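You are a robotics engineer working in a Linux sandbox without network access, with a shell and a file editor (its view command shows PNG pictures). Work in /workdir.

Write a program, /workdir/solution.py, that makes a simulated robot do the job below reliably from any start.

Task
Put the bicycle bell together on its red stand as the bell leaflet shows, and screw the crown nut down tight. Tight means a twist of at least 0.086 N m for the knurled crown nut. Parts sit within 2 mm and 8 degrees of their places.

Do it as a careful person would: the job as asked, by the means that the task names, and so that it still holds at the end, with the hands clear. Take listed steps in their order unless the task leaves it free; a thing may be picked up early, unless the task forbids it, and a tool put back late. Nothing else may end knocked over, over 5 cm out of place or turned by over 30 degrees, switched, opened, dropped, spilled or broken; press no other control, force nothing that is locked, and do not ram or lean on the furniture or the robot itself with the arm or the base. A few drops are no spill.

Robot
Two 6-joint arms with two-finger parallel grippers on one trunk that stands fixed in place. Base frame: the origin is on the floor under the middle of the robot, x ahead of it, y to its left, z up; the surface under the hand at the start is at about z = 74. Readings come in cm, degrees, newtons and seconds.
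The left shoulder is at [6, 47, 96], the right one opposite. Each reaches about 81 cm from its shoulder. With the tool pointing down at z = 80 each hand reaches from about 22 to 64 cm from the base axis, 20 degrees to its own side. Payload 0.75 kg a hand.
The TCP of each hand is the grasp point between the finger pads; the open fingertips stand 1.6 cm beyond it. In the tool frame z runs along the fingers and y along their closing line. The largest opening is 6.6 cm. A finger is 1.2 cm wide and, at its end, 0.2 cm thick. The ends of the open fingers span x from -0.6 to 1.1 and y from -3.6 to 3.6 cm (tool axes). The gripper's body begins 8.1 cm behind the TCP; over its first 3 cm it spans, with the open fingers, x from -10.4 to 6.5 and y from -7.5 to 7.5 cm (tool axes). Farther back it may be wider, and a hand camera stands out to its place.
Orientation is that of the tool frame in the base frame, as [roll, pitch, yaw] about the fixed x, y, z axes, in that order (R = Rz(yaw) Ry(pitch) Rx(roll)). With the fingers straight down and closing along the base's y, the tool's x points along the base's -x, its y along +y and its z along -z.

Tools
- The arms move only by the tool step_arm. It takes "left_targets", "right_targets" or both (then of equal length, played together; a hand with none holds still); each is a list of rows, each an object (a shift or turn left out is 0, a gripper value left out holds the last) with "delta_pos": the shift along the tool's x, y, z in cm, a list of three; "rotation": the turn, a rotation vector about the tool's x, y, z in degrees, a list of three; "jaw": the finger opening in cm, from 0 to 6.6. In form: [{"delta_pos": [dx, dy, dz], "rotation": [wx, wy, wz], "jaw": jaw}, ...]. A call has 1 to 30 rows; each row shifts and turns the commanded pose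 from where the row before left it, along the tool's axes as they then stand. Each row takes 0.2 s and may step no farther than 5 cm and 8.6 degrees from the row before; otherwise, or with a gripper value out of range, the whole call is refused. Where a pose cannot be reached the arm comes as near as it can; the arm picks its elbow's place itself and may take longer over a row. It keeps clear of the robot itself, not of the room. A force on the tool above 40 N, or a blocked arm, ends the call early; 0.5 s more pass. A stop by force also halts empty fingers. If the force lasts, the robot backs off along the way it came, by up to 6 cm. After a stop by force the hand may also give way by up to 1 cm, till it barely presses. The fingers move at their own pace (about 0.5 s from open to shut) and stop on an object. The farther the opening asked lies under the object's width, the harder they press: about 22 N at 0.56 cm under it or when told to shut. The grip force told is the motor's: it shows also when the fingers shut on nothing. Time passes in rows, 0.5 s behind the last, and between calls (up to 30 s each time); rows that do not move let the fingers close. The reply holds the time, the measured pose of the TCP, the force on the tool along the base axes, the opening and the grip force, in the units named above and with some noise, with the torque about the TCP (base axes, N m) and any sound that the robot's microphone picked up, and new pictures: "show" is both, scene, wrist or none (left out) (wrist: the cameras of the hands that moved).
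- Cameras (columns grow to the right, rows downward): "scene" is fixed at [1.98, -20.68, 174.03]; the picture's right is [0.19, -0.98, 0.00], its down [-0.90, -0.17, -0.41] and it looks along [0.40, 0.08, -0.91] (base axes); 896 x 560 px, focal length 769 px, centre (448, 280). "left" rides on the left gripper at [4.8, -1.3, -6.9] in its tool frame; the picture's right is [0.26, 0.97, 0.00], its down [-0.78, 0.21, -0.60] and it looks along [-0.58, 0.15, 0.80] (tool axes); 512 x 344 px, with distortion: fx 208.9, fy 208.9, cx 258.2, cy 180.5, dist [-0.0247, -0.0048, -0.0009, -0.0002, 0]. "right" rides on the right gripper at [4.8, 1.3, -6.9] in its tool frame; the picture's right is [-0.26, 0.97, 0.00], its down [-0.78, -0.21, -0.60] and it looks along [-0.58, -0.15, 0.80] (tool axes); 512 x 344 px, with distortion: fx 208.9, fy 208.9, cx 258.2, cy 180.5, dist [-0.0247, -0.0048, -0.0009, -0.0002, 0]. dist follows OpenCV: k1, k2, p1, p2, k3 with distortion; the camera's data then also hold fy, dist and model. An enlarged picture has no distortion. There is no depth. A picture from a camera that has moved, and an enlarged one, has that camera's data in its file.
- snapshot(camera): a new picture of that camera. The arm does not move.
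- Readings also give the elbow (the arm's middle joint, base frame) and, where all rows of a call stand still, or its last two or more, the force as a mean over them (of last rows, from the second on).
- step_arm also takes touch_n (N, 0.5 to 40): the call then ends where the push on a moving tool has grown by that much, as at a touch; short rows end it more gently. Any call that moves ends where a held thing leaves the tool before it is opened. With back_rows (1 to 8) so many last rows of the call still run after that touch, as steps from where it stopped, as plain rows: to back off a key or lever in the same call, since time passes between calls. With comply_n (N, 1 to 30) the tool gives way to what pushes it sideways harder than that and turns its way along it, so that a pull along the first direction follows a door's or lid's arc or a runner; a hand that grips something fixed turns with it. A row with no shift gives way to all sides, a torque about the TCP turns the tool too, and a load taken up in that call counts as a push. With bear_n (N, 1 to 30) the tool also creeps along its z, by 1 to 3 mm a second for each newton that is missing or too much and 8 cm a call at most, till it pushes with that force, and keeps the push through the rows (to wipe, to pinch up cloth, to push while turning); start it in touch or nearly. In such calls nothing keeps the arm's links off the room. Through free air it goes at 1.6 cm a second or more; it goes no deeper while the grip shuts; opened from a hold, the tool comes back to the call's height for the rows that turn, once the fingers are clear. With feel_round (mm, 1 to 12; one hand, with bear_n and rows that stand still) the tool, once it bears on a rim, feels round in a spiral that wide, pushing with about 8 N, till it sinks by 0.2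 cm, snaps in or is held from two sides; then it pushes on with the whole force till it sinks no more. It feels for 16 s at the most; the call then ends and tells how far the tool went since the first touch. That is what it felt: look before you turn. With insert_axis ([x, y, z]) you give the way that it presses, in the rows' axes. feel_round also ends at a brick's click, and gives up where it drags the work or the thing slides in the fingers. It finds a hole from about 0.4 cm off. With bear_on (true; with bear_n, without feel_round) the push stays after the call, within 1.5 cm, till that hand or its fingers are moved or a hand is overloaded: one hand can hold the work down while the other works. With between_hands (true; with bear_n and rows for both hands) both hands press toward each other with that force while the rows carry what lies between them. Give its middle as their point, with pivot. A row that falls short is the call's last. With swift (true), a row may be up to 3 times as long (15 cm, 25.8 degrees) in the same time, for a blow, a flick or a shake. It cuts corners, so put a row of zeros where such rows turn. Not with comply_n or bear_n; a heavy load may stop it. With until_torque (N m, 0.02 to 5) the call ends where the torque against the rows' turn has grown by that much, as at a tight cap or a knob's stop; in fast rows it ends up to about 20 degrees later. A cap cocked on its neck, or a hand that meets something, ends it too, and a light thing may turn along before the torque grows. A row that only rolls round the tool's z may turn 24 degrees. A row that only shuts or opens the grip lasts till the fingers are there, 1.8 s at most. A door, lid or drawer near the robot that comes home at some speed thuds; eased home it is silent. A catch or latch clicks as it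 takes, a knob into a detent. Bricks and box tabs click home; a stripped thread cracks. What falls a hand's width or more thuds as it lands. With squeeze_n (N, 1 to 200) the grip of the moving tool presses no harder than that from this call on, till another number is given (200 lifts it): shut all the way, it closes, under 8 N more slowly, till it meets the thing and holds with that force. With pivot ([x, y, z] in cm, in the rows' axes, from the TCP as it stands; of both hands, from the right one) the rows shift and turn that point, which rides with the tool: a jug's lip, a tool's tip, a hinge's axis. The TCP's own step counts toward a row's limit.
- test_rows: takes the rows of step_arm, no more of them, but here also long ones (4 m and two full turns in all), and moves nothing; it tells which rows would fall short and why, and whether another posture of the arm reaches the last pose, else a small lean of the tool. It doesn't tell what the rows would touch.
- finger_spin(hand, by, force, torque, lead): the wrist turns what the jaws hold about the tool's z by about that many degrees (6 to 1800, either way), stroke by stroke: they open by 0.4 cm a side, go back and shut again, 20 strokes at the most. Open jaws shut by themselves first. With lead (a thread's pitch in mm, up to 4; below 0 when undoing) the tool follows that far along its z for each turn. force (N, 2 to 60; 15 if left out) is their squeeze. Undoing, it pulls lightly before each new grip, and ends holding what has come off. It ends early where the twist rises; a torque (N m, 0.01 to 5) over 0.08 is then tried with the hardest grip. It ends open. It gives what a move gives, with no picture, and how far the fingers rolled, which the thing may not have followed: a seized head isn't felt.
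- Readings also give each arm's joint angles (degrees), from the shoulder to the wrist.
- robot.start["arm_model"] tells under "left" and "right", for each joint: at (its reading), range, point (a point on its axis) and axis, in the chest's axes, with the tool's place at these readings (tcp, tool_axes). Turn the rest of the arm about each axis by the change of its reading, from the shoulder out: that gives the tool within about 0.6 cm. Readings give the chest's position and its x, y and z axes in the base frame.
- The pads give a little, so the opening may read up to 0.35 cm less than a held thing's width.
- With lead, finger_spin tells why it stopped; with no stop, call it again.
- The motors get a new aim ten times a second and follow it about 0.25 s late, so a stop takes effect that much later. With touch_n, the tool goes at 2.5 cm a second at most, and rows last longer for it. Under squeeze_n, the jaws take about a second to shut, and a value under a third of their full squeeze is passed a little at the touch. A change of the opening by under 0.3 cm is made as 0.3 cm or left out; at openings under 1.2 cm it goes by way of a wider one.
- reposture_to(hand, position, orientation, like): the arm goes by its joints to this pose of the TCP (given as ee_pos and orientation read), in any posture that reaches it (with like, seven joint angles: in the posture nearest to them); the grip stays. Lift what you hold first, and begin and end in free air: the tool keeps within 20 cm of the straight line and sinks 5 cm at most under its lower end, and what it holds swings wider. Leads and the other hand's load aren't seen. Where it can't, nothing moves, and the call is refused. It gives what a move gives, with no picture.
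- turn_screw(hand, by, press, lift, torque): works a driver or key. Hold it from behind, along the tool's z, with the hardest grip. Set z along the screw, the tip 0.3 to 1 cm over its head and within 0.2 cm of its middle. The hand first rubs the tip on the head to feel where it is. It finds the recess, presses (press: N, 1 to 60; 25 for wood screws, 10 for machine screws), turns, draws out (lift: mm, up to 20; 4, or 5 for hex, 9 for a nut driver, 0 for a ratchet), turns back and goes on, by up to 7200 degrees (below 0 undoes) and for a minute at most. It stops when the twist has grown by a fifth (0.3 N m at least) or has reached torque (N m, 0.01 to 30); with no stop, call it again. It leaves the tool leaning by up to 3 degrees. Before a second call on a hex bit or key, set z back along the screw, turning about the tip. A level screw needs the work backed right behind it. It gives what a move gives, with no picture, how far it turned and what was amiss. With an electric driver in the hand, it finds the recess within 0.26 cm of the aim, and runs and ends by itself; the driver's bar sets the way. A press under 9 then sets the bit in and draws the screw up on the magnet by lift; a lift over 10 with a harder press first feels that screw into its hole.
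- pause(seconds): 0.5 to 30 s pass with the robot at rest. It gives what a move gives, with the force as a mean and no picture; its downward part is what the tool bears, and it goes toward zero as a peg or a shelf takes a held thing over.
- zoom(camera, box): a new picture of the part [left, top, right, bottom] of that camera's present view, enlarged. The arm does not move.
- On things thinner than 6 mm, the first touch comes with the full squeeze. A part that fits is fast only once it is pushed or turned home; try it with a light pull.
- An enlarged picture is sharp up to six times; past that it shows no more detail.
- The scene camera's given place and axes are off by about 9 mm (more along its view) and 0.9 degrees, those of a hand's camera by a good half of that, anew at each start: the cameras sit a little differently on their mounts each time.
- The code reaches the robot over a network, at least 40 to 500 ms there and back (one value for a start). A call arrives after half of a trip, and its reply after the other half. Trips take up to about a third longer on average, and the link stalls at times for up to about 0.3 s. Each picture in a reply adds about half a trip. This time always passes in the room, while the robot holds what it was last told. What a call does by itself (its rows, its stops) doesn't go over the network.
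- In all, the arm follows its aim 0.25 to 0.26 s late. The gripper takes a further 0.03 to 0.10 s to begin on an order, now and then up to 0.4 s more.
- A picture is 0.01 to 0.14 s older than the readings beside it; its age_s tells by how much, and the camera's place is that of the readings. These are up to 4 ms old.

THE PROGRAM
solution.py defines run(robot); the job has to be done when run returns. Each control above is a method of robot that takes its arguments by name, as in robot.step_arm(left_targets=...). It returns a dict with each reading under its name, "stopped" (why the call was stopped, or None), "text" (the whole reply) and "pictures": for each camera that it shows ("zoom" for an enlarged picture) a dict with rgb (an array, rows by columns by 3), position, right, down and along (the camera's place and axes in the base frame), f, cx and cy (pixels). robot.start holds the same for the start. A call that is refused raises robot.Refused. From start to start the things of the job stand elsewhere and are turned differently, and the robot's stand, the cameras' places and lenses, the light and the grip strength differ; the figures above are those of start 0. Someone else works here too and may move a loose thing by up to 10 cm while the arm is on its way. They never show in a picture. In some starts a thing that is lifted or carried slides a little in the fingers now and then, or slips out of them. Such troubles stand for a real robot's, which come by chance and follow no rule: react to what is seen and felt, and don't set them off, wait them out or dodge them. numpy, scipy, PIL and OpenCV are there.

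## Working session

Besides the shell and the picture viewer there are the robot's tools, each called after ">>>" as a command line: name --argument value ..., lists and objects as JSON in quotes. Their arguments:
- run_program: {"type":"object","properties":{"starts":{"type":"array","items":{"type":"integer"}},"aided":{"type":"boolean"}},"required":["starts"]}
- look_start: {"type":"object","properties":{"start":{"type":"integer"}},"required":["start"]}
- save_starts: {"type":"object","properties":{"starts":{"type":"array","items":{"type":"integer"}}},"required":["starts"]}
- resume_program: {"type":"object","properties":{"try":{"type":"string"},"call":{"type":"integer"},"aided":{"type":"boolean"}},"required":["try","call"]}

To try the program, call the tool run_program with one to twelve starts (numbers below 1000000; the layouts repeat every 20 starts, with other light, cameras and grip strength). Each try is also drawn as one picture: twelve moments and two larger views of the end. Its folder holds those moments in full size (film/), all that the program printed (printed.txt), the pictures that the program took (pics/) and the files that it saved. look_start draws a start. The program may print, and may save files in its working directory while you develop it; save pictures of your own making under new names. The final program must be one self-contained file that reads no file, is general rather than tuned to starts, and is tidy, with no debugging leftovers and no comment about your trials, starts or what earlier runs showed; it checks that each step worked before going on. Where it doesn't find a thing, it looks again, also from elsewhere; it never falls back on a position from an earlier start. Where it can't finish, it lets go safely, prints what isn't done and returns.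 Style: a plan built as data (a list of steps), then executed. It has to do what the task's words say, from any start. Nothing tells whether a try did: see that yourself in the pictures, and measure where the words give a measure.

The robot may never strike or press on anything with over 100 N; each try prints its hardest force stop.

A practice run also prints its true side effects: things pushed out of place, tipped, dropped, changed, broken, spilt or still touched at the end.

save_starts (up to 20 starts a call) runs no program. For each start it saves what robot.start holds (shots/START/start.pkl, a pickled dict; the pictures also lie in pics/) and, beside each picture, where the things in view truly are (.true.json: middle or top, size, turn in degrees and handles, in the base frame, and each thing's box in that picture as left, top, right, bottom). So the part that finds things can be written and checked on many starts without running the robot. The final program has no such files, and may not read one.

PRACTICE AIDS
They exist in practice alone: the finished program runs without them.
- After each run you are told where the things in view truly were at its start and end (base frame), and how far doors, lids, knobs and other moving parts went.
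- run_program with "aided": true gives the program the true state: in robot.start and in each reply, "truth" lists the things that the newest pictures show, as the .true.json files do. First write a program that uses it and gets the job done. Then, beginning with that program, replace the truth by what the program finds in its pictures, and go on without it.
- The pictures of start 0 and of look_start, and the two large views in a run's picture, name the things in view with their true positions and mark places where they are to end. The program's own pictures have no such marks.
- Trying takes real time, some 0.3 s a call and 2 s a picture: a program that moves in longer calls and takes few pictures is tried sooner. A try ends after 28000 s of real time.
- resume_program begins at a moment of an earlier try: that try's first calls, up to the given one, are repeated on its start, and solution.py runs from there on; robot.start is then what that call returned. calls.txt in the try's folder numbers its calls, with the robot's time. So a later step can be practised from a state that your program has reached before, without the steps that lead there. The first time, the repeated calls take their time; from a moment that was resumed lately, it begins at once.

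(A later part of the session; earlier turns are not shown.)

View /workdir/pics/a.png

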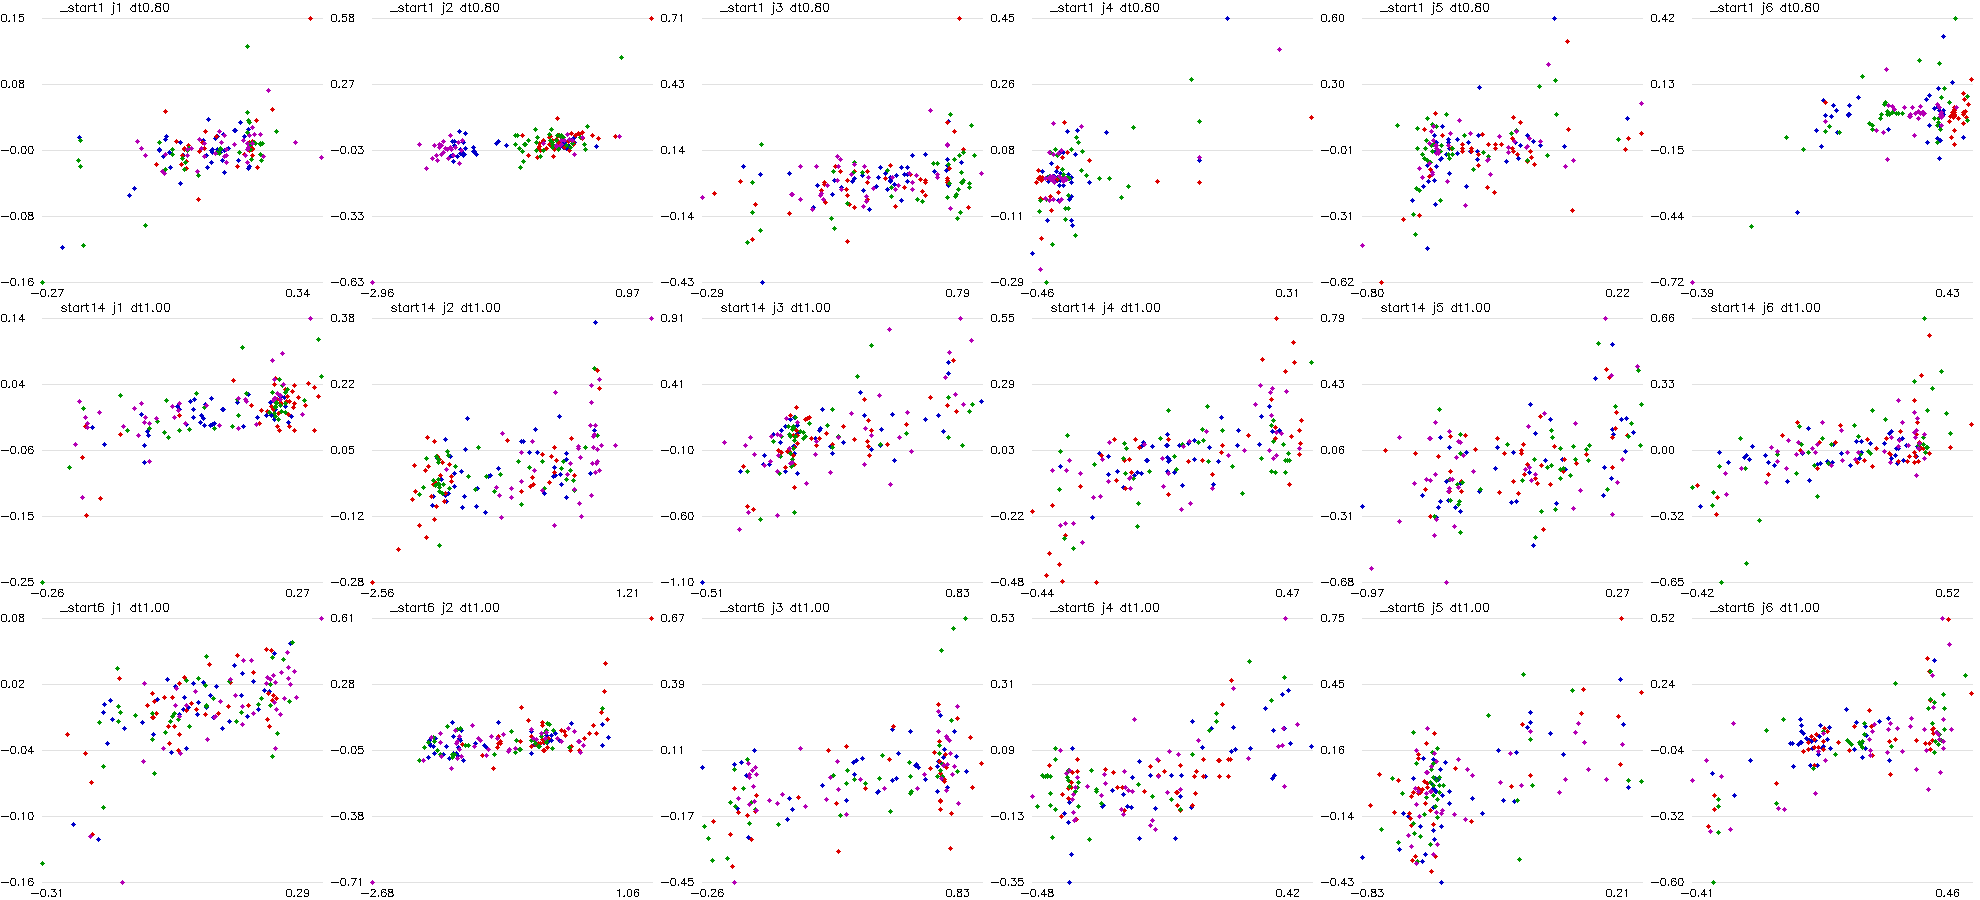

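View /workdir/pics/b.png

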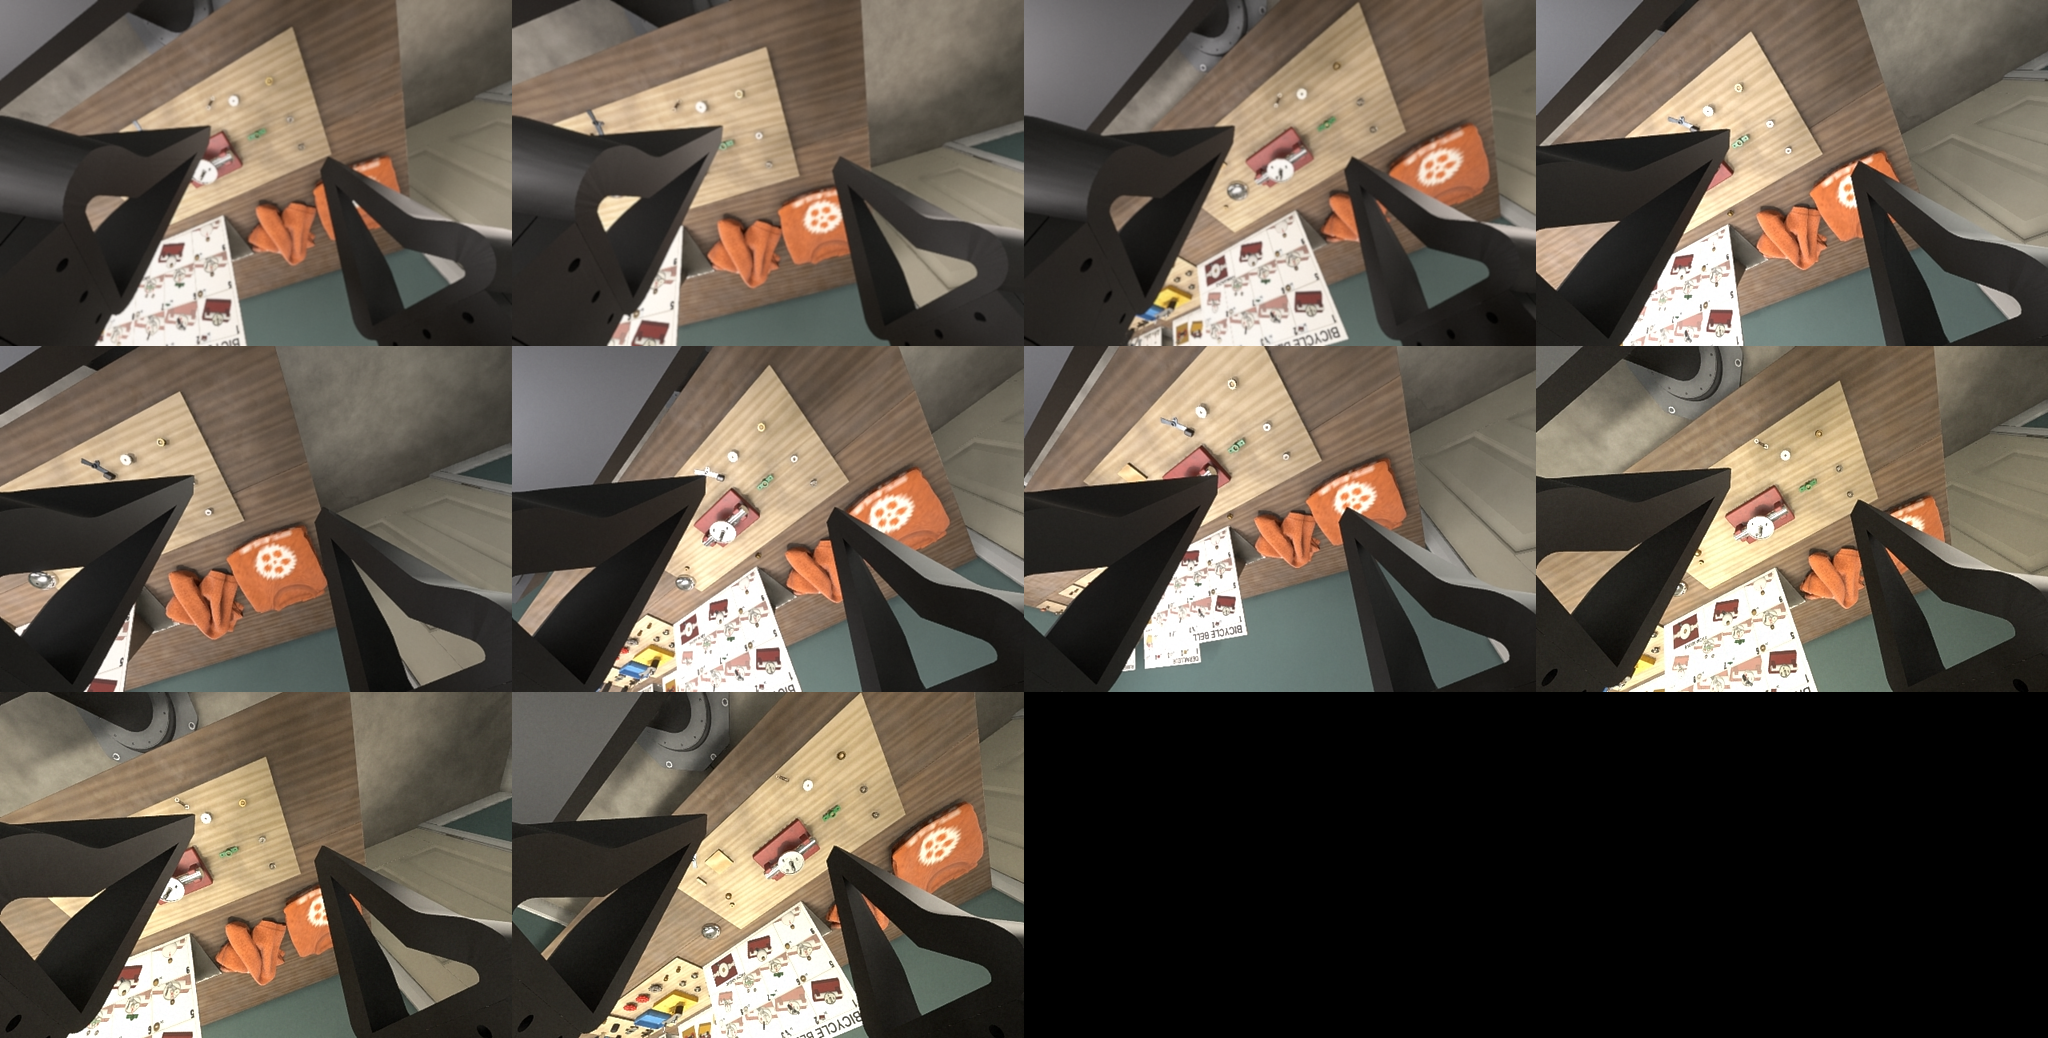

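```bash
cd /workdir; cat build.sh; wc -l dev/*.py; cat dev/geo.py
```

```text
#!/bin/bash
# usage: build.sh module...   (geo vis dbg are always first)
cd /workdir/dev; cat geo.py vis.py dbg.py $(for m in "$@"; do echo $m.py; done) > ../solution.py; python3 -m py_compile ../solution.py
  223 dev/arm.py
   96 dev/cal.py
   17 dev/dbg.py
   23 dev/e1.py
   16 dev/e10.py
   31 dev/e11.py
   12 dev/e2.py
   21 dev/e3.py
   21 dev/e4.py
   16 dev/e5.py
   34 dev/e6.py
    7 dev/e7.py
   19 dev/e8.py
   19 dev/e9.py
  175 dev/geo.py
   27 dev/kin.py
   20 dev/kit.py
   54 dev/lib0.py
   90 dev/room.py
  189 dev/vis.py
 1110 total
import numpy as np
import cv2
from scipy.optimize import least_squares
from scipy.spatial import ConvexHull, cKDTree
from scipy.spatial.transform import Rotation

# Lengths are in cm and angles in degrees. A pose is a 4 x 4 matrix.

UP = np.array([0.0, 0.0, 1.0])
RNG = np.random.default_rng(0)


# ---------------------------------------------------------------- poses

def unit(v):
    v = np.asarray(v, float)
    return v / np.maximum(np.linalg.norm(v, axis=-1, keepdims=True), 1e-12)


def turn(vector):
    return Rotation.from_rotvec(np.array(vector, float), degrees=True).as_matrix()


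def turn_vector(matrix):
    return Rotation.from_matrix(matrix).as_rotvec(degrees=True)


def pose(position=(0, 0, 0), axes=np.eye(3)):
    result = np.zeros(np.broadcast_shapes(np.shape(position)[:-1], np.shape(axes)[:-2]) + (4, 4))
    result[..., :3, :3], result[..., :3, 3], result[..., 3, 3] = axes, position, 1
    return result


def about(axis, angle):
    """The pose, or the poses, turned about the x (0), y (1) or z (2) axis."""
    i, j = (axis + 1) % 3, (axis + 2) % 3
    result = pose(np.zeros(np.shape(angle) + (3,)))
    result[..., i, i] = result[..., j, j] = np.cos(np.radians(angle))
    result[..., j, i] = np.sin(np.radians(angle))
    result[..., i, j] = -result[..., j, i]
    return result


def spun(yaw, position=(0, 0, 0)):
    return pose(position) @ about(2, yaw)


def inverse(a):
    return np.linalg.inv(a)


def apply(a, points):
    """Points moved by a pose; a stack of poses gives a stack of results."""
    points = np.asarray(points, float)
    shift = a[..., :3, 3] if a.ndim == 2 or points.ndim == 1 else a[..., None, :3, 3]
    return points @ np.swapaxes(a[..., :3, :3], -1, -2) + shift


def nudge(step, pivot):
    """The motion that turns by step[3:] about the pivot and then shifts by step[:3]."""
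    axes = turn(step[3:])
    return pose(pivot + step[:3] - axes @ pivot, axes)


def gap(a, b, pivot):
    """The step that takes the pose b to the pose a."""
    motion = a @ inverse(b)
    return np.r_[apply(motion, pivot) - pivot, turn_vector(motion[:3, :3])]


def slant(a):
    return np.degrees(np.arccos(np.clip(a[2, 2], -1, 1)))


def heading(a):
    return np.degrees(np.arctan2(a[1, 0] - a[0, 1], a[0, 0] + a[1, 1]))


def wrap(angle, period=360):
    return (angle + period / 2) % period - period / 2


# ---------------------------------------------------------------- meshes

class Mesh:
    """Triangles, and edges as (start, end, normal of one face, normal of the other).

    An edge's weights say how much it counts in a picture as an outline and as a crease."""

    def __init__(self, triangles, edges, weights):
        self.triangles, self.edges, self.weights = triangles, edges, weights

    def __add__(self, other):
        return Mesh(np.concatenate([self.triangles, other.triangles]), np.concatenate([self.edges, other.edges]),
                    np.concatenate([self.weights, other.weights]))

    def at(self, where):
        edges = self.edges @ where[:3, :3].T
        edges[:, :2] += where[:3, 3]
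        return Mesh(apply(where, self.triangles), edges, self.weights)

    def weighted(self, factor):
        return Mesh(self.triangles, self.edges, self.weights * factor)

    def cloud(self, spacing):
        """Points spread over the surface."""
        a, b, c = self.triangles.transpose(1, 0, 2)
        area = np.cumsum(np.linalg.norm(np.cross(b - a, c - a), axis=1)) / 2
        count = int(4 * area[-1] / spacing ** 2) + 1
        face = np.searchsorted(area, np.linspace(0, area[-1], count, endpoint=False))
        share = np.random.default_rng(0).dirichlet([1, 1, 1], count)
        points = np.concatenate([np.einsum('nk,nkd->nd', share, self.triangles[face]), a])
        return points[np.unique(np.round(points / spacing), axis=0, return_index=True)[1]]


def join(meshes):
    return sum(meshes[1:], meshes[0])


def loft(rings, crease=0.6):
    """The skin over a stack of anticlockwise rings of points."""
    a = np.asarray(rings, float)
    b = np.roll(a, -1, axis=1)
    normal = unit(np.cross(b[1:] - a[:-1], a[1:] - b[:-1]))
    edges = np.concatenate([np.stack(group, axis=2).reshape(-1, 4, 3) for group in (
        (a[1:-1], b[1:-1], normal[:-1], normal[1:]), (a[:-1], a[1:], np.roll(normal, 1, axis=1), normal))])
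    bend = np.sum(edges[:, 2] * edges[:, 3], axis=1)
    real = (np.linalg.norm(edges[:, 0] - edges[:, 1], axis=1) > 1e-6) & (bend < 0.99999)
    triangles = np.concatenate([np.stack(group, axis=2).reshape(-1, 3, 3) for group in (
        (a[:-1], b[:-1], b[1:]), (a[:-1], b[1:], a[1:]))])
    sides = triangles[:, 1:] - triangles[:, :1]
    solid = np.linalg.norm(np.cross(sides[:, 0], sides[:, 1]), axis=1) > 1e-9
    weights = np.stack([np.ones(len(edges)), crease * (bend < 0.82)], axis=1)
    return Mesh(triangles[solid], edges[real], weights[real])


def circle(count, start=0.0, end=360.0):
    angle = np.radians(np.linspace(start, end, count, endpoint=end - start < 360))
    return np.stack([np.cos(angle), np.sin(angle)], axis=1)


def lathe(profile, centre=(0, 0), count=24, crease=0.6):
    """A solid of revolution from (radius, z) pairs, which run outward below and inward above."""
    return loft([np.c_[radius * circle(count) + centre, np.full(count, z)] for radius, z in profile], crease)


def tube(inner, outer, bottom, top, centre=(0, 0), count=24):
    return lathe([(inner, bottom), (outer, bottom), (outer, top), (inner, top), (inner, bottom), (outer, bottom)],
                 centre, count)


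def pin(radius, bottom, top, chamfer, centre=(0, 0)):
    return lathe([(0, bottom), (radius, bottom), (radius, top - chamfer), (radius - chamfer, top), (0, top)], centre, 20)


def prism(outline, bottom, top, crease=0.6):
    outline = np.asarray(outline, float)
    middle = np.tile(outline.mean(axis=0), (len(outline), 1))
    layers = ((middle, bottom), (outline, bottom), (outline, top), (middle, top))
    return loft([np.c_[ring, np.full(len(ring), z)] for ring, z in layers], crease)


def box(x0, x1, y0, y1, z0, z1, crease=0.6):
    return prism([(x0, y0), (x1, y0), (x1, y1), (x0, y1)], z0, z1, crease)


def soft_box(x0, x1, y0, y1, z0, z1, radius):
    """A box with rounded edges, which show only in its outline."""
    corners = np.repeat([(x1 - radius, y1 - radius), (x0 + radius, y1 - radius),
                         (x0 + radius, y0 + radius), (x1 - radius, y0 + radius)], 3, axis=0)
    outward = np.concatenate([circle(3, start, start + 90) for start in (0, 90, 180, 270)])
    layers = [(corners + outward * radius * c, (z0 + radius if k < 3 else z1 - radius) + radius * s)
              for k, (c, s) in enumerate(np.r_[circle(3, -80, 0), circle(3, 0, 80)])]
    middle = np.tile(corners.mean(axis=0), (12, 1))
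    return loft([np.c_[ring, np.full(12, z)] for ring, z in [(middle, z0), *layers, (middle, z1)]], 0)
```

```bash
cd /workdir; cat dev/vis.py dev/dbg.py
```

```text
# ---------------------------------------------------------------- pictures

# How much a picture's pose strays from the arm's readings, as a covariance of steps.
WOBBLE = np.diag([0.03, 0.03, 0.03, 0.1, 0.1, 0.1]) ** 2


def camera_pose(picture):
    left, _, right = np.linalg.svd(np.transpose([picture['right'], picture['down'], picture['along']]))
    return pose(picture['position'], left @ right)


class View:
    """A picture without distortion, and the pose of the camera that took it."""

    def __init__(self, picture, camera):
        self.rgb, self.camera = picture['rgb'], camera
        self.f, self.centre = picture['f'], np.array([picture['cx'], picture['cy']]) - 0.5
        self.size = np.array(self.rgb.shape[1::-1])
        smooth = cv2.GaussianBlur(self.rgb.astype(np.float32), (0, 0), 1.0)
        self.slopes = [cv2.Sobel(smooth, cv2.CV_32F, dx, 1 - dx, scale=1 / 8) for dx in (1, 0)]

    @property
    def eye(self):
        return self.camera[:3, 3]

    def project(self, points):
        """Pixels and depths."""
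        local = apply(inverse(self.camera), points)
        return self.centre + self.f * local[..., :2] / np.maximum(local[..., 2:], 0.1), local[..., 2]

    def rays(self, pixels):
        flat = (np.asarray(pixels, float) - self.centre) / self.f
        return np.concatenate([flat, np.ones_like(flat[..., :1])], axis=-1) @ self.camera[:3, :3].T

    def on_level(self, pixels, z):
        rays = self.rays(pixels)
        return self.eye + rays * (z - self.eye[2]) / rays[..., 2:]

    def inside(self, pixels, margin=3):
        return np.all((pixels >= margin) & (pixels < self.size - 1 - margin), axis=-1)

    def facing(self, mesh):
        """The mesh's triangles that face the camera, as pixels and depths."""
        t = mesh.triangles
        pixels, depth = self.project(t[np.sum(np.cross(t[:, 1] - t[:, 0], t[:, 2] - t[:, 0]) * (self.eye - t[:, 0]), 1) > 0])
        keep = (depth.min(1) > 0.5) & np.all((pixels.max(1) > 0) & (pixels.min(1) < self.size), axis=1)
        return pixels[keep], depth[keep]

    def hidden(self, points, mesh):
        pixels, depth = self.project(points)
        corners, corner_depth = self.facing(mesh)
        low, high = corners.min(1), corners.max(1)
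        u, v = pixels[:, :1], pixels[:, 1:]
        i, j = np.nonzero((u > low[:, 0]) & (u < high[:, 0]) & (v > low[:, 1]) & (v < high[:, 1]))
        spokes = corners[j] - pixels[i, None]
        a, b = np.roll(spokes, -1, axis=1), np.roll(spokes, -2, axis=1)
        share = a[..., 1] * b[..., 0] - a[..., 0] * b[..., 1]
        share /= np.maximum(share.sum(1, keepdims=True), 1e-9)
        covered = (share.min(1) >= 0) & (np.sum(share / corner_depth[j], 1) * (depth[i] - 0.04) > 1)
        return np.isin(np.arange(len(points)), i[covered])

    def mask(self, mesh):
        image = np.zeros(self.rgb.shape[:2], np.uint8)
        for corners in np.round(self.facing(mesh)[0] * 8).astype(np.int32):
            cv2.fillConvexPoly(image, corners, 1, shift=3)
        return image > 0

    def outline(self, mesh, cover=None, spacing=4.0):
        """Points on the edges that can be seen: points, normals in the picture, weights, edge numbers, shares."""
        start, end, left, right = mesh.edges.transpose(1, 0, 2)
        sight = self.eye - (start + end) / 2
        faces = (np.sum(left * sight, 1) > 0).astype(int) + (np.sum(right * sight, 1) > 0)
        weight = np.where(faces == 1, mesh.weights[:, 0], mesh.weights[:, 1] * (faces == 2))
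        (a, depth_a), (b, depth_b) = self.project(start), self.project(end)
        length = np.linalg.norm(b - a, axis=1) * (weight > 0) * (np.minimum(depth_a, depth_b) > 1)
        total = np.cumsum(length)
        marks = np.arange(spacing / 2, total[-1], spacing)
        edge = np.searchsorted(total, marks)
        share = 1 - (total[edge] - marks) / length[edge]
        points = start[edge] + (end - start)[edge] * share[:, None]
        keep = self.inside(self.project(points)[0])
        keep[keep] = ~self.hidden(points[keep], mesh if cover is None else mesh + cover)
        edge = edge[keep]
        return points[keep], unit((b - a)[edge])[:, ::-1] * (1, -1), weight[edge], edge, share[keep]

    def steps(self, points, normals, reach):
        """Where colour steps lie along each normal, in pixels from the point, and how clear they are (0 to 1)."""
        offsets = np.arange(-reach - 1, reach + 2)
        grid = (self.project(points)[0][:, None] + offsets[:, None] * normals[:, None]).astype(np.float32)
        gx, gy = (cv2.remap(slope, grid, None, cv2.INTER_LINEAR) for slope in self.slopes)
        nx, ny = normals.T[:, :, None, None]
        across, along = np.linalg.norm(gx * nx + gy * ny, axis=2), np.linalg.norm(gy * nx - gx * ny, axis=2)
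        before, here, after = across[:, :-2], across[:, 1:-1], across[:, 2:]
        peak = (here >= before) & (here > after)
        clear = np.maximum(here - 1.3 * along[:, 1:-1], 0) ** 2
        fine = np.clip((after - before) / np.maximum(2 * (2 * here - before - after), 1e-6), -0.5, 0.5)
        return offsets[1:-1] + fine, peak * clear / (clear + 25)

    def rates(self, points, normals, pivot):
        """How far each point moves along its normal, in pixels, for each part of a step about the pivot."""
        pixels, depth = self.project(points)
        inward = -np.sum(normals * (pixels - self.centre), 1) / self.f
        push = np.c_[normals, inward] @ self.camera[:3, :3].T * (self.f / depth[:, None])
        return np.c_[push, np.radians(np.cross(points - pivot, push))]


class Match:
    """Where a mesh fits the pictures, how much of its edge length is found there, and how sure that place is."""

    def __init__(self, where, score=0.0, count=0, information=None):
        self.pose, self.score, self.count, self.information = where, score, count, information


def gather(views, mesh, cover, pivot, reach, spacing):
    """Rates, weights, step offsets and step clearness for all edge points in all views."""
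    found = []
    for view in views:
        points, normals, weight = view.outline(mesh, cover(view) if callable(cover) else cover, spacing)[:3]
        if len(points):
            found.append((view.rates(points, normals, pivot), weight, *view.steps(points, normals, reach)))
    return [np.concatenate(column) for column in zip(*found)] if found else None


def search(rates, weight, clear, spread, draws=1200):
    """The step, drawn from the spread, that brings most edge points onto colour steps."""
    reach = clear.shape[1] // 2
    values, vectors = np.linalg.eigh(spread.T @ (rates.T * weight) @ rates @ spread / weight.sum())
    basis, scale = spread @ vectors, np.sqrt(np.maximum(values, 1e-9))
    rows = np.arange(len(rates)) * clear.shape[1]
    moves = (rates @ basis).T.astype(np.float32)
    best, width = np.zeros((1, len(scale))), max(scale.max() / 3.5, 1.0)
    jitter = np.ones(len(scale))
    while True:
        span = np.arange(-int(2.5 * width), int(2.5 * width) + 1)
        padded = np.pad(clear, ((0, 0), (span[-1], span[-1])))
        table = np.max([padded[:, k:k + clear.shape[1]] * np.exp(-0.5 * (s / width) ** 2) for k, s in enumerate(span)], 0)
        table = ((table - table.mean(1, keepdims=True)) * weight[:, None]).astype(np.float32).ravel()
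        trials = np.r_[best, best[RNG.integers(len(best), size=draws)] + RNG.normal(size=(draws, len(scale))) * jitter]
        cells = np.clip(trials.astype(np.float32) @ moves + reach + 0.5, 0, 2 * reach).astype(int) + rows
        merit = table[cells].sum(1) / weight.sum() - 0.002 * np.sum(trials ** 2, 1)
        best = trials[np.argsort(-merit)[:16]]
        if width <= 1.0:
            return basis @ best[0]
        jitter, width = np.minimum(0.6 * width / scale, 0.6), max(width * 0.6, 1.0)


def fit(views, mesh, guess, spread, cover=None, pivot=None, spacing=4.0):
    """Fits a mesh to pictures. The columns of spread are the likely steps about the pivot (one sigma each)."""
    pivot = guess[:3, 3].copy() if pivot is None else pivot
    spread = np.diag(spread) if np.ndim(spread) == 1 else spread
    spread = spread[:, np.any(spread != 0, axis=0)]
    found = gather(views, mesh.at(guess), cover, pivot, 1, 3 * spacing)
    if found is None:
        return Match(guess)
    reach = int(np.clip(3 * np.sqrt(np.mean(np.sum((found[0] @ spread) ** 2, 1))) + 4, 6, 90))
    rates, weight, _, clear = gather(views, mesh.at(guess), cover, pivot, reach, 1.5 * spacing)
    amount = np.linalg.lstsq(spread, search(rates, weight, clear, spread), rcond=None)[0]
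    for width in (2.0, 1.2, 0.9):
        step = spread @ amount
        found = gather(views, mesh.at(nudge(step, pivot) @ guess), cover, pivot + step[:3], 6, spacing)
        if found is None:
            return Match(guess)
        rates, weight, offsets, clear = found
        moves, base = rates @ spread, amount.copy()
        for _ in range(8):
            near = clear * np.exp(-0.5 * ((offsets - (moves @ (amount - base))[:, None]) / width) ** 2)
            total = near.sum(1)
            trust = 0.15 * weight * total / (total + 0.25)
            aim = np.sum(near * offsets, 1) / (total + 1e-9) + moves @ base
            amount = np.linalg.solve((moves.T * trust) @ moves + np.eye(len(amount)), moves.T @ (trust * aim))
    score = np.sum(weight * near.max(1)) / weight.sum()
    return Match(nudge(spread @ amount, pivot) @ guess, score, weight.sum(), (rates.T * trust) @ rates)


class Belief:
    """A pose and the covariance of steps about its origin."""

    def __init__(self, where, covariance):
        self.pose, self.covariance = where, np.diag(covariance) ** 2 if np.ndim(covariance) == 1 else covariance

    def take(self, match, wobble):
        """Takes in a match that was fitted from this belief, widened by the wobble."""
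        origin, wide = self.pose[:3, 3], self.covariance + wobble
        gain = self.covariance @ inverse(wide)
        narrow = inverse(inverse(wide) + match.information)
        self.pose = nudge(gain @ gap(match.pose, self.pose, origin), origin) @ self.pose
        self.covariance = self.covariance - gain @ (wide - narrow) @ gain.T
import pickle, time  #D
np.set_printoptions(precision=3, suppress=True, linewidth=220)  #D
_LOG = {'n': 0, 't': 0.0, 'cpu': time.process_time()}  #D
def note(*a):  #D
    with open('log.txt', 'a') as f: print('[%d %d]' % (_LOG['t'], time.process_time() - _LOG['cpu']), *['%.3f' % x if isinstance(x, float) else np.round(x, 3) if isinstance(x, (list, np.ndarray)) and len(x) and not isinstance(x[0], (str, tuple)) else x for x in a], file=f)  #D
def record(arm, view):  #D
    _LOG['n'] += 1; view.n = _LOG['n']  #D
    with open('views.pkl', 'ab') as f: pickle.dump(dict(n=view.n, png=cv2.imencode('.png', view.rgb)[1], f=view.f, cx=view.centre[0] + .5, cy=view.centre[1] + .5, camera=view.camera, q=view.q, hand=view.hand, jaw=arm.jaw, arm=arm.hand, t=arm.time, tag=_LOG.get('tag', '')), f)  #D
def trace(arm):  #D
    _LOG['t'] = arm.time  #D
    with open('trace.pkl', 'ab') as f: pickle.dump((arm.hand, arm.time, np.array(arm.aim), arm.q, arm.jaw, arm.reply[arm.hand + '_contact_force'], arm.reply[arm.hand + '_grip_force'], _LOG.get('tag', ''), arm.reply[arm.hand + '_moment']), f)  #D
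def show(view, meshes, text='', cover=None):  #D
    im = cv2.resize(view.rgb[:, :, ::-1], None, fx=1.5, fy=1.5, interpolation=cv2.INTER_CUBIC)  #D
    for mesh, col in zip(meshes if isinstance(meshes, list) else [meshes], ((0, 255, 0), (0, 0, 255), (255, 255, 0), (255, 0, 255))):  #D
        for p in (view.project(view.outline(mesh, cover, 5.)[0])[0] + .5) * 1.5 - .5: cv2.circle(im, tuple(np.round(p * 4).astype(int)), 3, col, -1, cv2.LINE_AA, 2)  #D
    cv2.putText(im, '%d t%d %s' % (view.n, _LOG['t'], text), (4, 40), 0, .7, (0, 255, 255), 2, cv2.LINE_AA)  #D
    _LOG['s'] = _LOG.get('s', 0) + 1; cv2.imwrite('s%03d.jpg' % _LOG['s'], im)  #D
```

```bash
cd /workdir; cat dev/arm.py
```

```text
# ---------------------------------------------------------------- the gripper

# The hand's frame has the tool's axes and lies midway between the fingertips.
TIPS = pose((0.36, 0, 1.6))
WIDEST = 6.6
# A finger's sections: distance behind the tip, then its back, front, inner and outer face.
FINGER = np.array([(0.0, -0.5, 0.5, -0.01, 0.16), (3.0, -1.63, 1.05, 0.31, 1.55), (4.5, -2.2, 1.33, 0.47, 2.24),
                   (5.6, -2.6, 2.45, 0.4, 2.5), (7.0, -3.0, 2.7, 0.2, 2.6), (9.7, -3.0, 2.7, 0.2, 2.6)])
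# The body and the camera: back, front, half width, and distance behind the tips.
BODY = ((-10.8, 6.2, 7.5, 9.7), (3.0, 6.4, 2.8, 7.6))


def finger_sections(jaw, side):
    return np.array([[(x, side * (jaw / 2 + y), -behind) for x, y in
                      ((back, inner), (front, inner), (front, outer), (back, outer))[::side]]
                     for behind, back, front, inner, outer in FINGER[::-1]])


def fingers(jaw, sections=len(FINGER)):
    stacks = [finger_sections(jaw, side)[-sections:] for side in (1, -1)]
    return join([loft([*stack, np.tile(stack[-1].mean(0), (4, 1))], 0) for stack in stacks])


def gripper_corners(jaw):
    body = [(x, y, -behind) for back, front, half, behind in BODY for x in (back, front) for y in (-half, half)]
    return np.r_[finger_sections(jaw, 1)[-2:].reshape(-1, 3), finger_sections(jaw, -1)[-2:].reshape(-1, 3), body]


def gripper_distance(points, narrow, wide):
    """How far points of the hand's frame lie from the gripper while its jaws move between two openings."""
    x, y, z = points[..., 0], np.abs(points[..., 1]), points[..., 2]
    back, front, inner, outer = (np.interp(-z, FINGER[:, 0], column) for column in FINGER.T[1:])
    distance = np.maximum.reduce([z, 0.93 * (back - x), x - front, narrow / 2 + inner - y, 0.9 * (y - wide / 2 - outer)])
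    for back, front, half, behind in BODY:
        distance = np.minimum(distance, np.maximum.reduce([z + behind, back - x, x - front, y - half]) - 0.3)
    return distance


# ---------------------------------------------------------------- the arms

# The middle of the area that both hands reach, at the height of a board on the table, in the base frame.
WORKPLACE = np.array([44.0, 0.0, 74.9])


class Setback(Exception):
    """A step did not go as planned."""


class Chain:
    """An arm as its motors read it. Tool poses are given from the shoulder, along the chest's axes."""

    LOW, HIGH = np.array([-150, -60, 27, -100, 14, -167]), np.array([150, 66, 160, 100, 120, 167])

    def __init__(self, start, hand):
        model = start['arm_model'][hand]
        shoulder, elbow, wrist = np.array(model['point'])[[1, 3, 5]]
        self.upper, self.fore, self.last = np.linalg.norm([elbow - shoulder, wrist - elbow, model['tcp'] - wrist], axis=1)
        self.bend = np.degrees(np.arccos(unit(elbow - shoulder)[2])) - model['at'][1]
        self.root = pose(start['chest position'] + shoulder)

    def forward(self, q):
        waist, shoulder, elbow, roll, pitch, spin = np.moveaxis(q, -1, 0)
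        return (about(2, waist) @ about(1, shoulder + self.bend) @ pose(UP * self.upper) @ about(1, elbow - self.bend)
                @ pose(UP * self.fore) @ about(2, roll) @ about(1, pitch) @ about(2, spin) @ pose(UP * self.last))

    def backward(self, tool):
        x, y, z = np.moveaxis(tool[..., :3, 3] - self.last * tool[..., :3, 2], -1, 0)
        span, waist, lean = np.sqrt(x * x + y * y + z * z), np.arctan2(y, x), np.arctan2(np.hypot(x, y), z)
        rise, fall = (np.arccos(np.clip((a * a + span * span - b * b) / (2 * a * span), -1, 1))
                      for a, b in ((self.upper, self.fore), (self.fore, self.upper)))
        w = np.swapaxes(about(2, np.degrees(waist)) @ about(1, np.degrees(lean + fall)), -1, -2) @ tool
        angles = [waist, lean - rise, rise + fall, np.arctan2(w[..., 1, 2], w[..., 0, 2]),
                  np.arccos(np.clip(w[..., 2, 2], -1, 1)), np.arctan2(w[..., 2, 1], -w[..., 2, 0])]
        return np.degrees(np.stack(angles, axis=-1)) + [0, -self.bend, self.bend, 0, 0, 0]

    def allows(self, q):
        return np.all((q > self.LOW) & (q < self.HIGH), axis=-1)


class Arm:
    """One arm, seen in the world frame: the stand's, with its origin on the board under the bell.

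    The joints' offsets and the places of shoulder and camera are learnt from pictures of the stand."""

    # A joint creeps with the time constant LAG while its aim lies within PLAY of it, and slides beyond that.
    PLAY, LAG = np.array([0.15, 0.8, 0.3, 0.28, 0.28, 0.28]), 15.0
    DOUBT = np.array([2, 0.5, 0.5, 4, 2.5, 2.5, 0.5, 0.5, 0.6, 0.7, 0.7, 0.7, 10, 10, 1, 0.3, 0.3, 1])

    def __init__(self, robot, hand):
        self.robot, self.hand, self.side = robot, hand, 1 if hand == 'left' else -1
        self.chain = Chain(robot.start, hand)
        self.read(robot.start)
        self.aim, self.sag = self.q.copy(), np.array([0, 0.55, -0.3, 0, 0.2, 0])
        self.lens = robot.start['pictures'][hand]
        self.given_mount = inverse(self.chain.root @ self.chain.forward(self.q)) @ camera_pose(self.lens)
        self.palm = inverse(self.given_mount) @ TIPS
        self.given_root, self.sightings = pose(-WORKPLACE) @ self.chain.root, []
        self.errors, self.covariance = np.zeros(18), np.diag(self.DOUBT ** 2)

    def read(self, reply):
        axes = Rotation.from_euler('xyz', reply[f'{self.hand}_orientation'], degrees=True).as_matrix()
        self.q = self.chain.backward(inverse(self.chain.root) @ pose(reply[f'{self.hand}_ee_pos'], axes))
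        self.jaw, self.time, self.reply = reply[f'{self.hand}_width'], reply['t'], reply

    # Calibration

    def links(self, errors):
        """The shoulder in the world and the camera on the tool."""
        return (nudge(errors[12:], self.given_root[:3, 3]) @ self.given_root,
                nudge(errors[6:12], self.given_mount[:3, 3]) @ self.given_mount)

    def camera_at(self, q, errors=None):
        errors = self.errors if errors is None else errors
        root, mount = self.links(errors)
        return root @ self.chain.forward(q + errors[:6]) @ mount

    def hand_at(self, q):
        return self.camera_at(q) @ self.palm

    def joints_for(self, hand):
        root, mount = self.links(self.errors)
        return self.chain.backward(inverse(root) @ hand @ inverse(mount @ self.palm)) - self.errors[:6]

    def reaches(self, hand):
        return self.chain.allows(self.joints_for(hand))

    @property
    def shoulder(self):
        return self.links(self.errors)[0][:3, 3]

    @property
    def pose(self):
        return self.hand_at(self.q)

    def doubt(self, q, pivot):
        """The covariance of a thing's pose, as this camera would see it."""
        here = self.camera_at(q)
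        rates = np.transpose([gap(self.camera_at(q, self.errors + 0.01 * e), here, pivot) / 0.01 for e in np.eye(18)])
        return rates @ self.covariance @ rates.T + WOBBLE

    def learn(self, view, match, pivot):
        """Takes in where a picture shows the stand."""
        weight = np.linalg.cholesky(inverse(inverse(match.information + 1e-3 * np.eye(6)) + WOBBLE)).T
        self.sightings.append((view.q, inverse(match.pose) @ view.camera, weight))
        joints = np.array([q for q, _, _ in self.sightings])

        def misfit(errors):
            return np.concatenate([errors / self.DOUBT] + [weight @ gap(seen, camera, pivot) for (_, seen, weight), camera
                                                           in zip(self.sightings, self.camera_at(joints, errors))])

        result = least_squares(misfit, self.errors, loss='soft_l1', f_scale=3, max_nfev=12)
        self.errors, self.covariance = result.x, inverse(result.jac.T @ result.jac + np.diag(0.01 / self.DOUBT ** 2))
        note('learn', self.hand, match.score, gap(self.sightings[-1][1], view.camera, pivot), gap(self.sightings[-1][1], self.camera_at(view.q), pivot))  #D

    # Pictures

    def picture(self, point, span):
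        """An enlarged picture that shows about this many cm around the point, from top to bottom."""
        local = apply(inverse(self.camera_at(self.q)), point)
        size = np.array(self.lens['rgb'].shape[1::-1]) / 2
        half = size * np.clip(self.lens['f'] * span / local[2] / (2 * size[1]), 1 / 6, 1)
        middle = np.clip([self.lens['cx'], self.lens['cy']] + self.lens['f'] * local[:2] / local[2], half, 2 * size - half)
        picture = self.robot.zoom(camera=self.hand, box=np.r_[middle - half, middle + half].tolist())['pictures']['zoom']
        view = View(picture, self.camera_at(self.q))
        view.q, view.hand = self.q, self.pose
        view.fingers = fingers(self.jaw).at(view.hand)
        record(self, view)  #D
        return view

    # Motion

    def send(self, aims, jaw=None, **options):
        poses = self.chain.forward(np.array([self.aim, *aims]))
        rows = [{'delta_pos': step[:3, 3].tolist(), 'rotation': turn_vector(step[:3, :3]).tolist()}
                for step in inverse(poses[:-1]) @ poses[1:]]
        if jaw is not None:
            rows[0]['jaw'] = float(np.clip(jaw, 0, WIDEST))
        for first in range(0, len(rows), 30):
            self.read(self.robot.step_arm(**{f'{self.hand}_targets': rows[first:first + 30]}, **options))
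            self.aim = aims[:first + 30][-1]
            trace(self)  #D
            if self.reply['stopped']:
                self.aim = self.q.copy()
                raise Setback(self.reply['stopped'])

    def follow(self, path, speed=1.0, **options):
        """Moves through the joint angles of a path, starting and ending gently."""
        path = np.array([self.aim + self.sag, *path])
        tips = (self.chain.forward(path) @ TIPS)[:, :3, 3]
        steps = np.maximum(np.linalg.norm(np.diff(tips, axis=0), axis=1) / 3.0, np.linalg.norm(np.diff(path, axis=0), axis=1) / 6.0)
        length = np.r_[0, np.cumsum(steps + 1e-9)]
        count = int(length[-1] / speed + 3.5)
        pace = np.minimum(np.minimum(np.arange(count) + 0.5, np.arange(count)[::-1] * 0.8 + 0.3), 3)
        marks = length[-1] * np.cumsum(pace) / pace.sum()
        self.send(np.transpose([np.interp(marks, length, column) for column in path.T]) - self.sag, **options)

    def halt(self):
        """Aims at where the joints are, so that they creep no further."""
        self.send([self.q - self.sag])

    def grip(self, jaw, **options):
        self.send([self.aim] * 3, jaw, **options)

    def creep(self, target, point=(0, 0, 0)):
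        """One short step towards the hand's target pose, which above all is to hold for one point of the hand."""
        place = apply(self.pose, point)
        error = gap(target, self.pose, place)
        rates = np.transpose([gap(moved, self.pose, place) / 0.01 for moved in self.hand_at(self.q + 0.01 * np.eye(6))])
        weight = np.array([100, 100, 100, 3, 3, 3])
        step = np.linalg.lstsq(np.r_[rates * weight[:, None], np.diag(1 / self.PLAY)], np.r_[error * weight, np.zeros(6)],
                               rcond=None)[0]
        push = np.clip(6 * step, -self.PLAY, self.PLAY)
        self.send([self.q + step + push - self.sag])

    def settle(self, target, tolerance, point=(0, 0, 0)):
        for _ in range(25):
            error = gap(target, self.pose, apply(self.pose, point))
            if np.linalg.norm(error[:3]) < tolerance and np.linalg.norm(error[3:]) < 0.8:
                break
            self.creep(target, point)
        self.halt()
```

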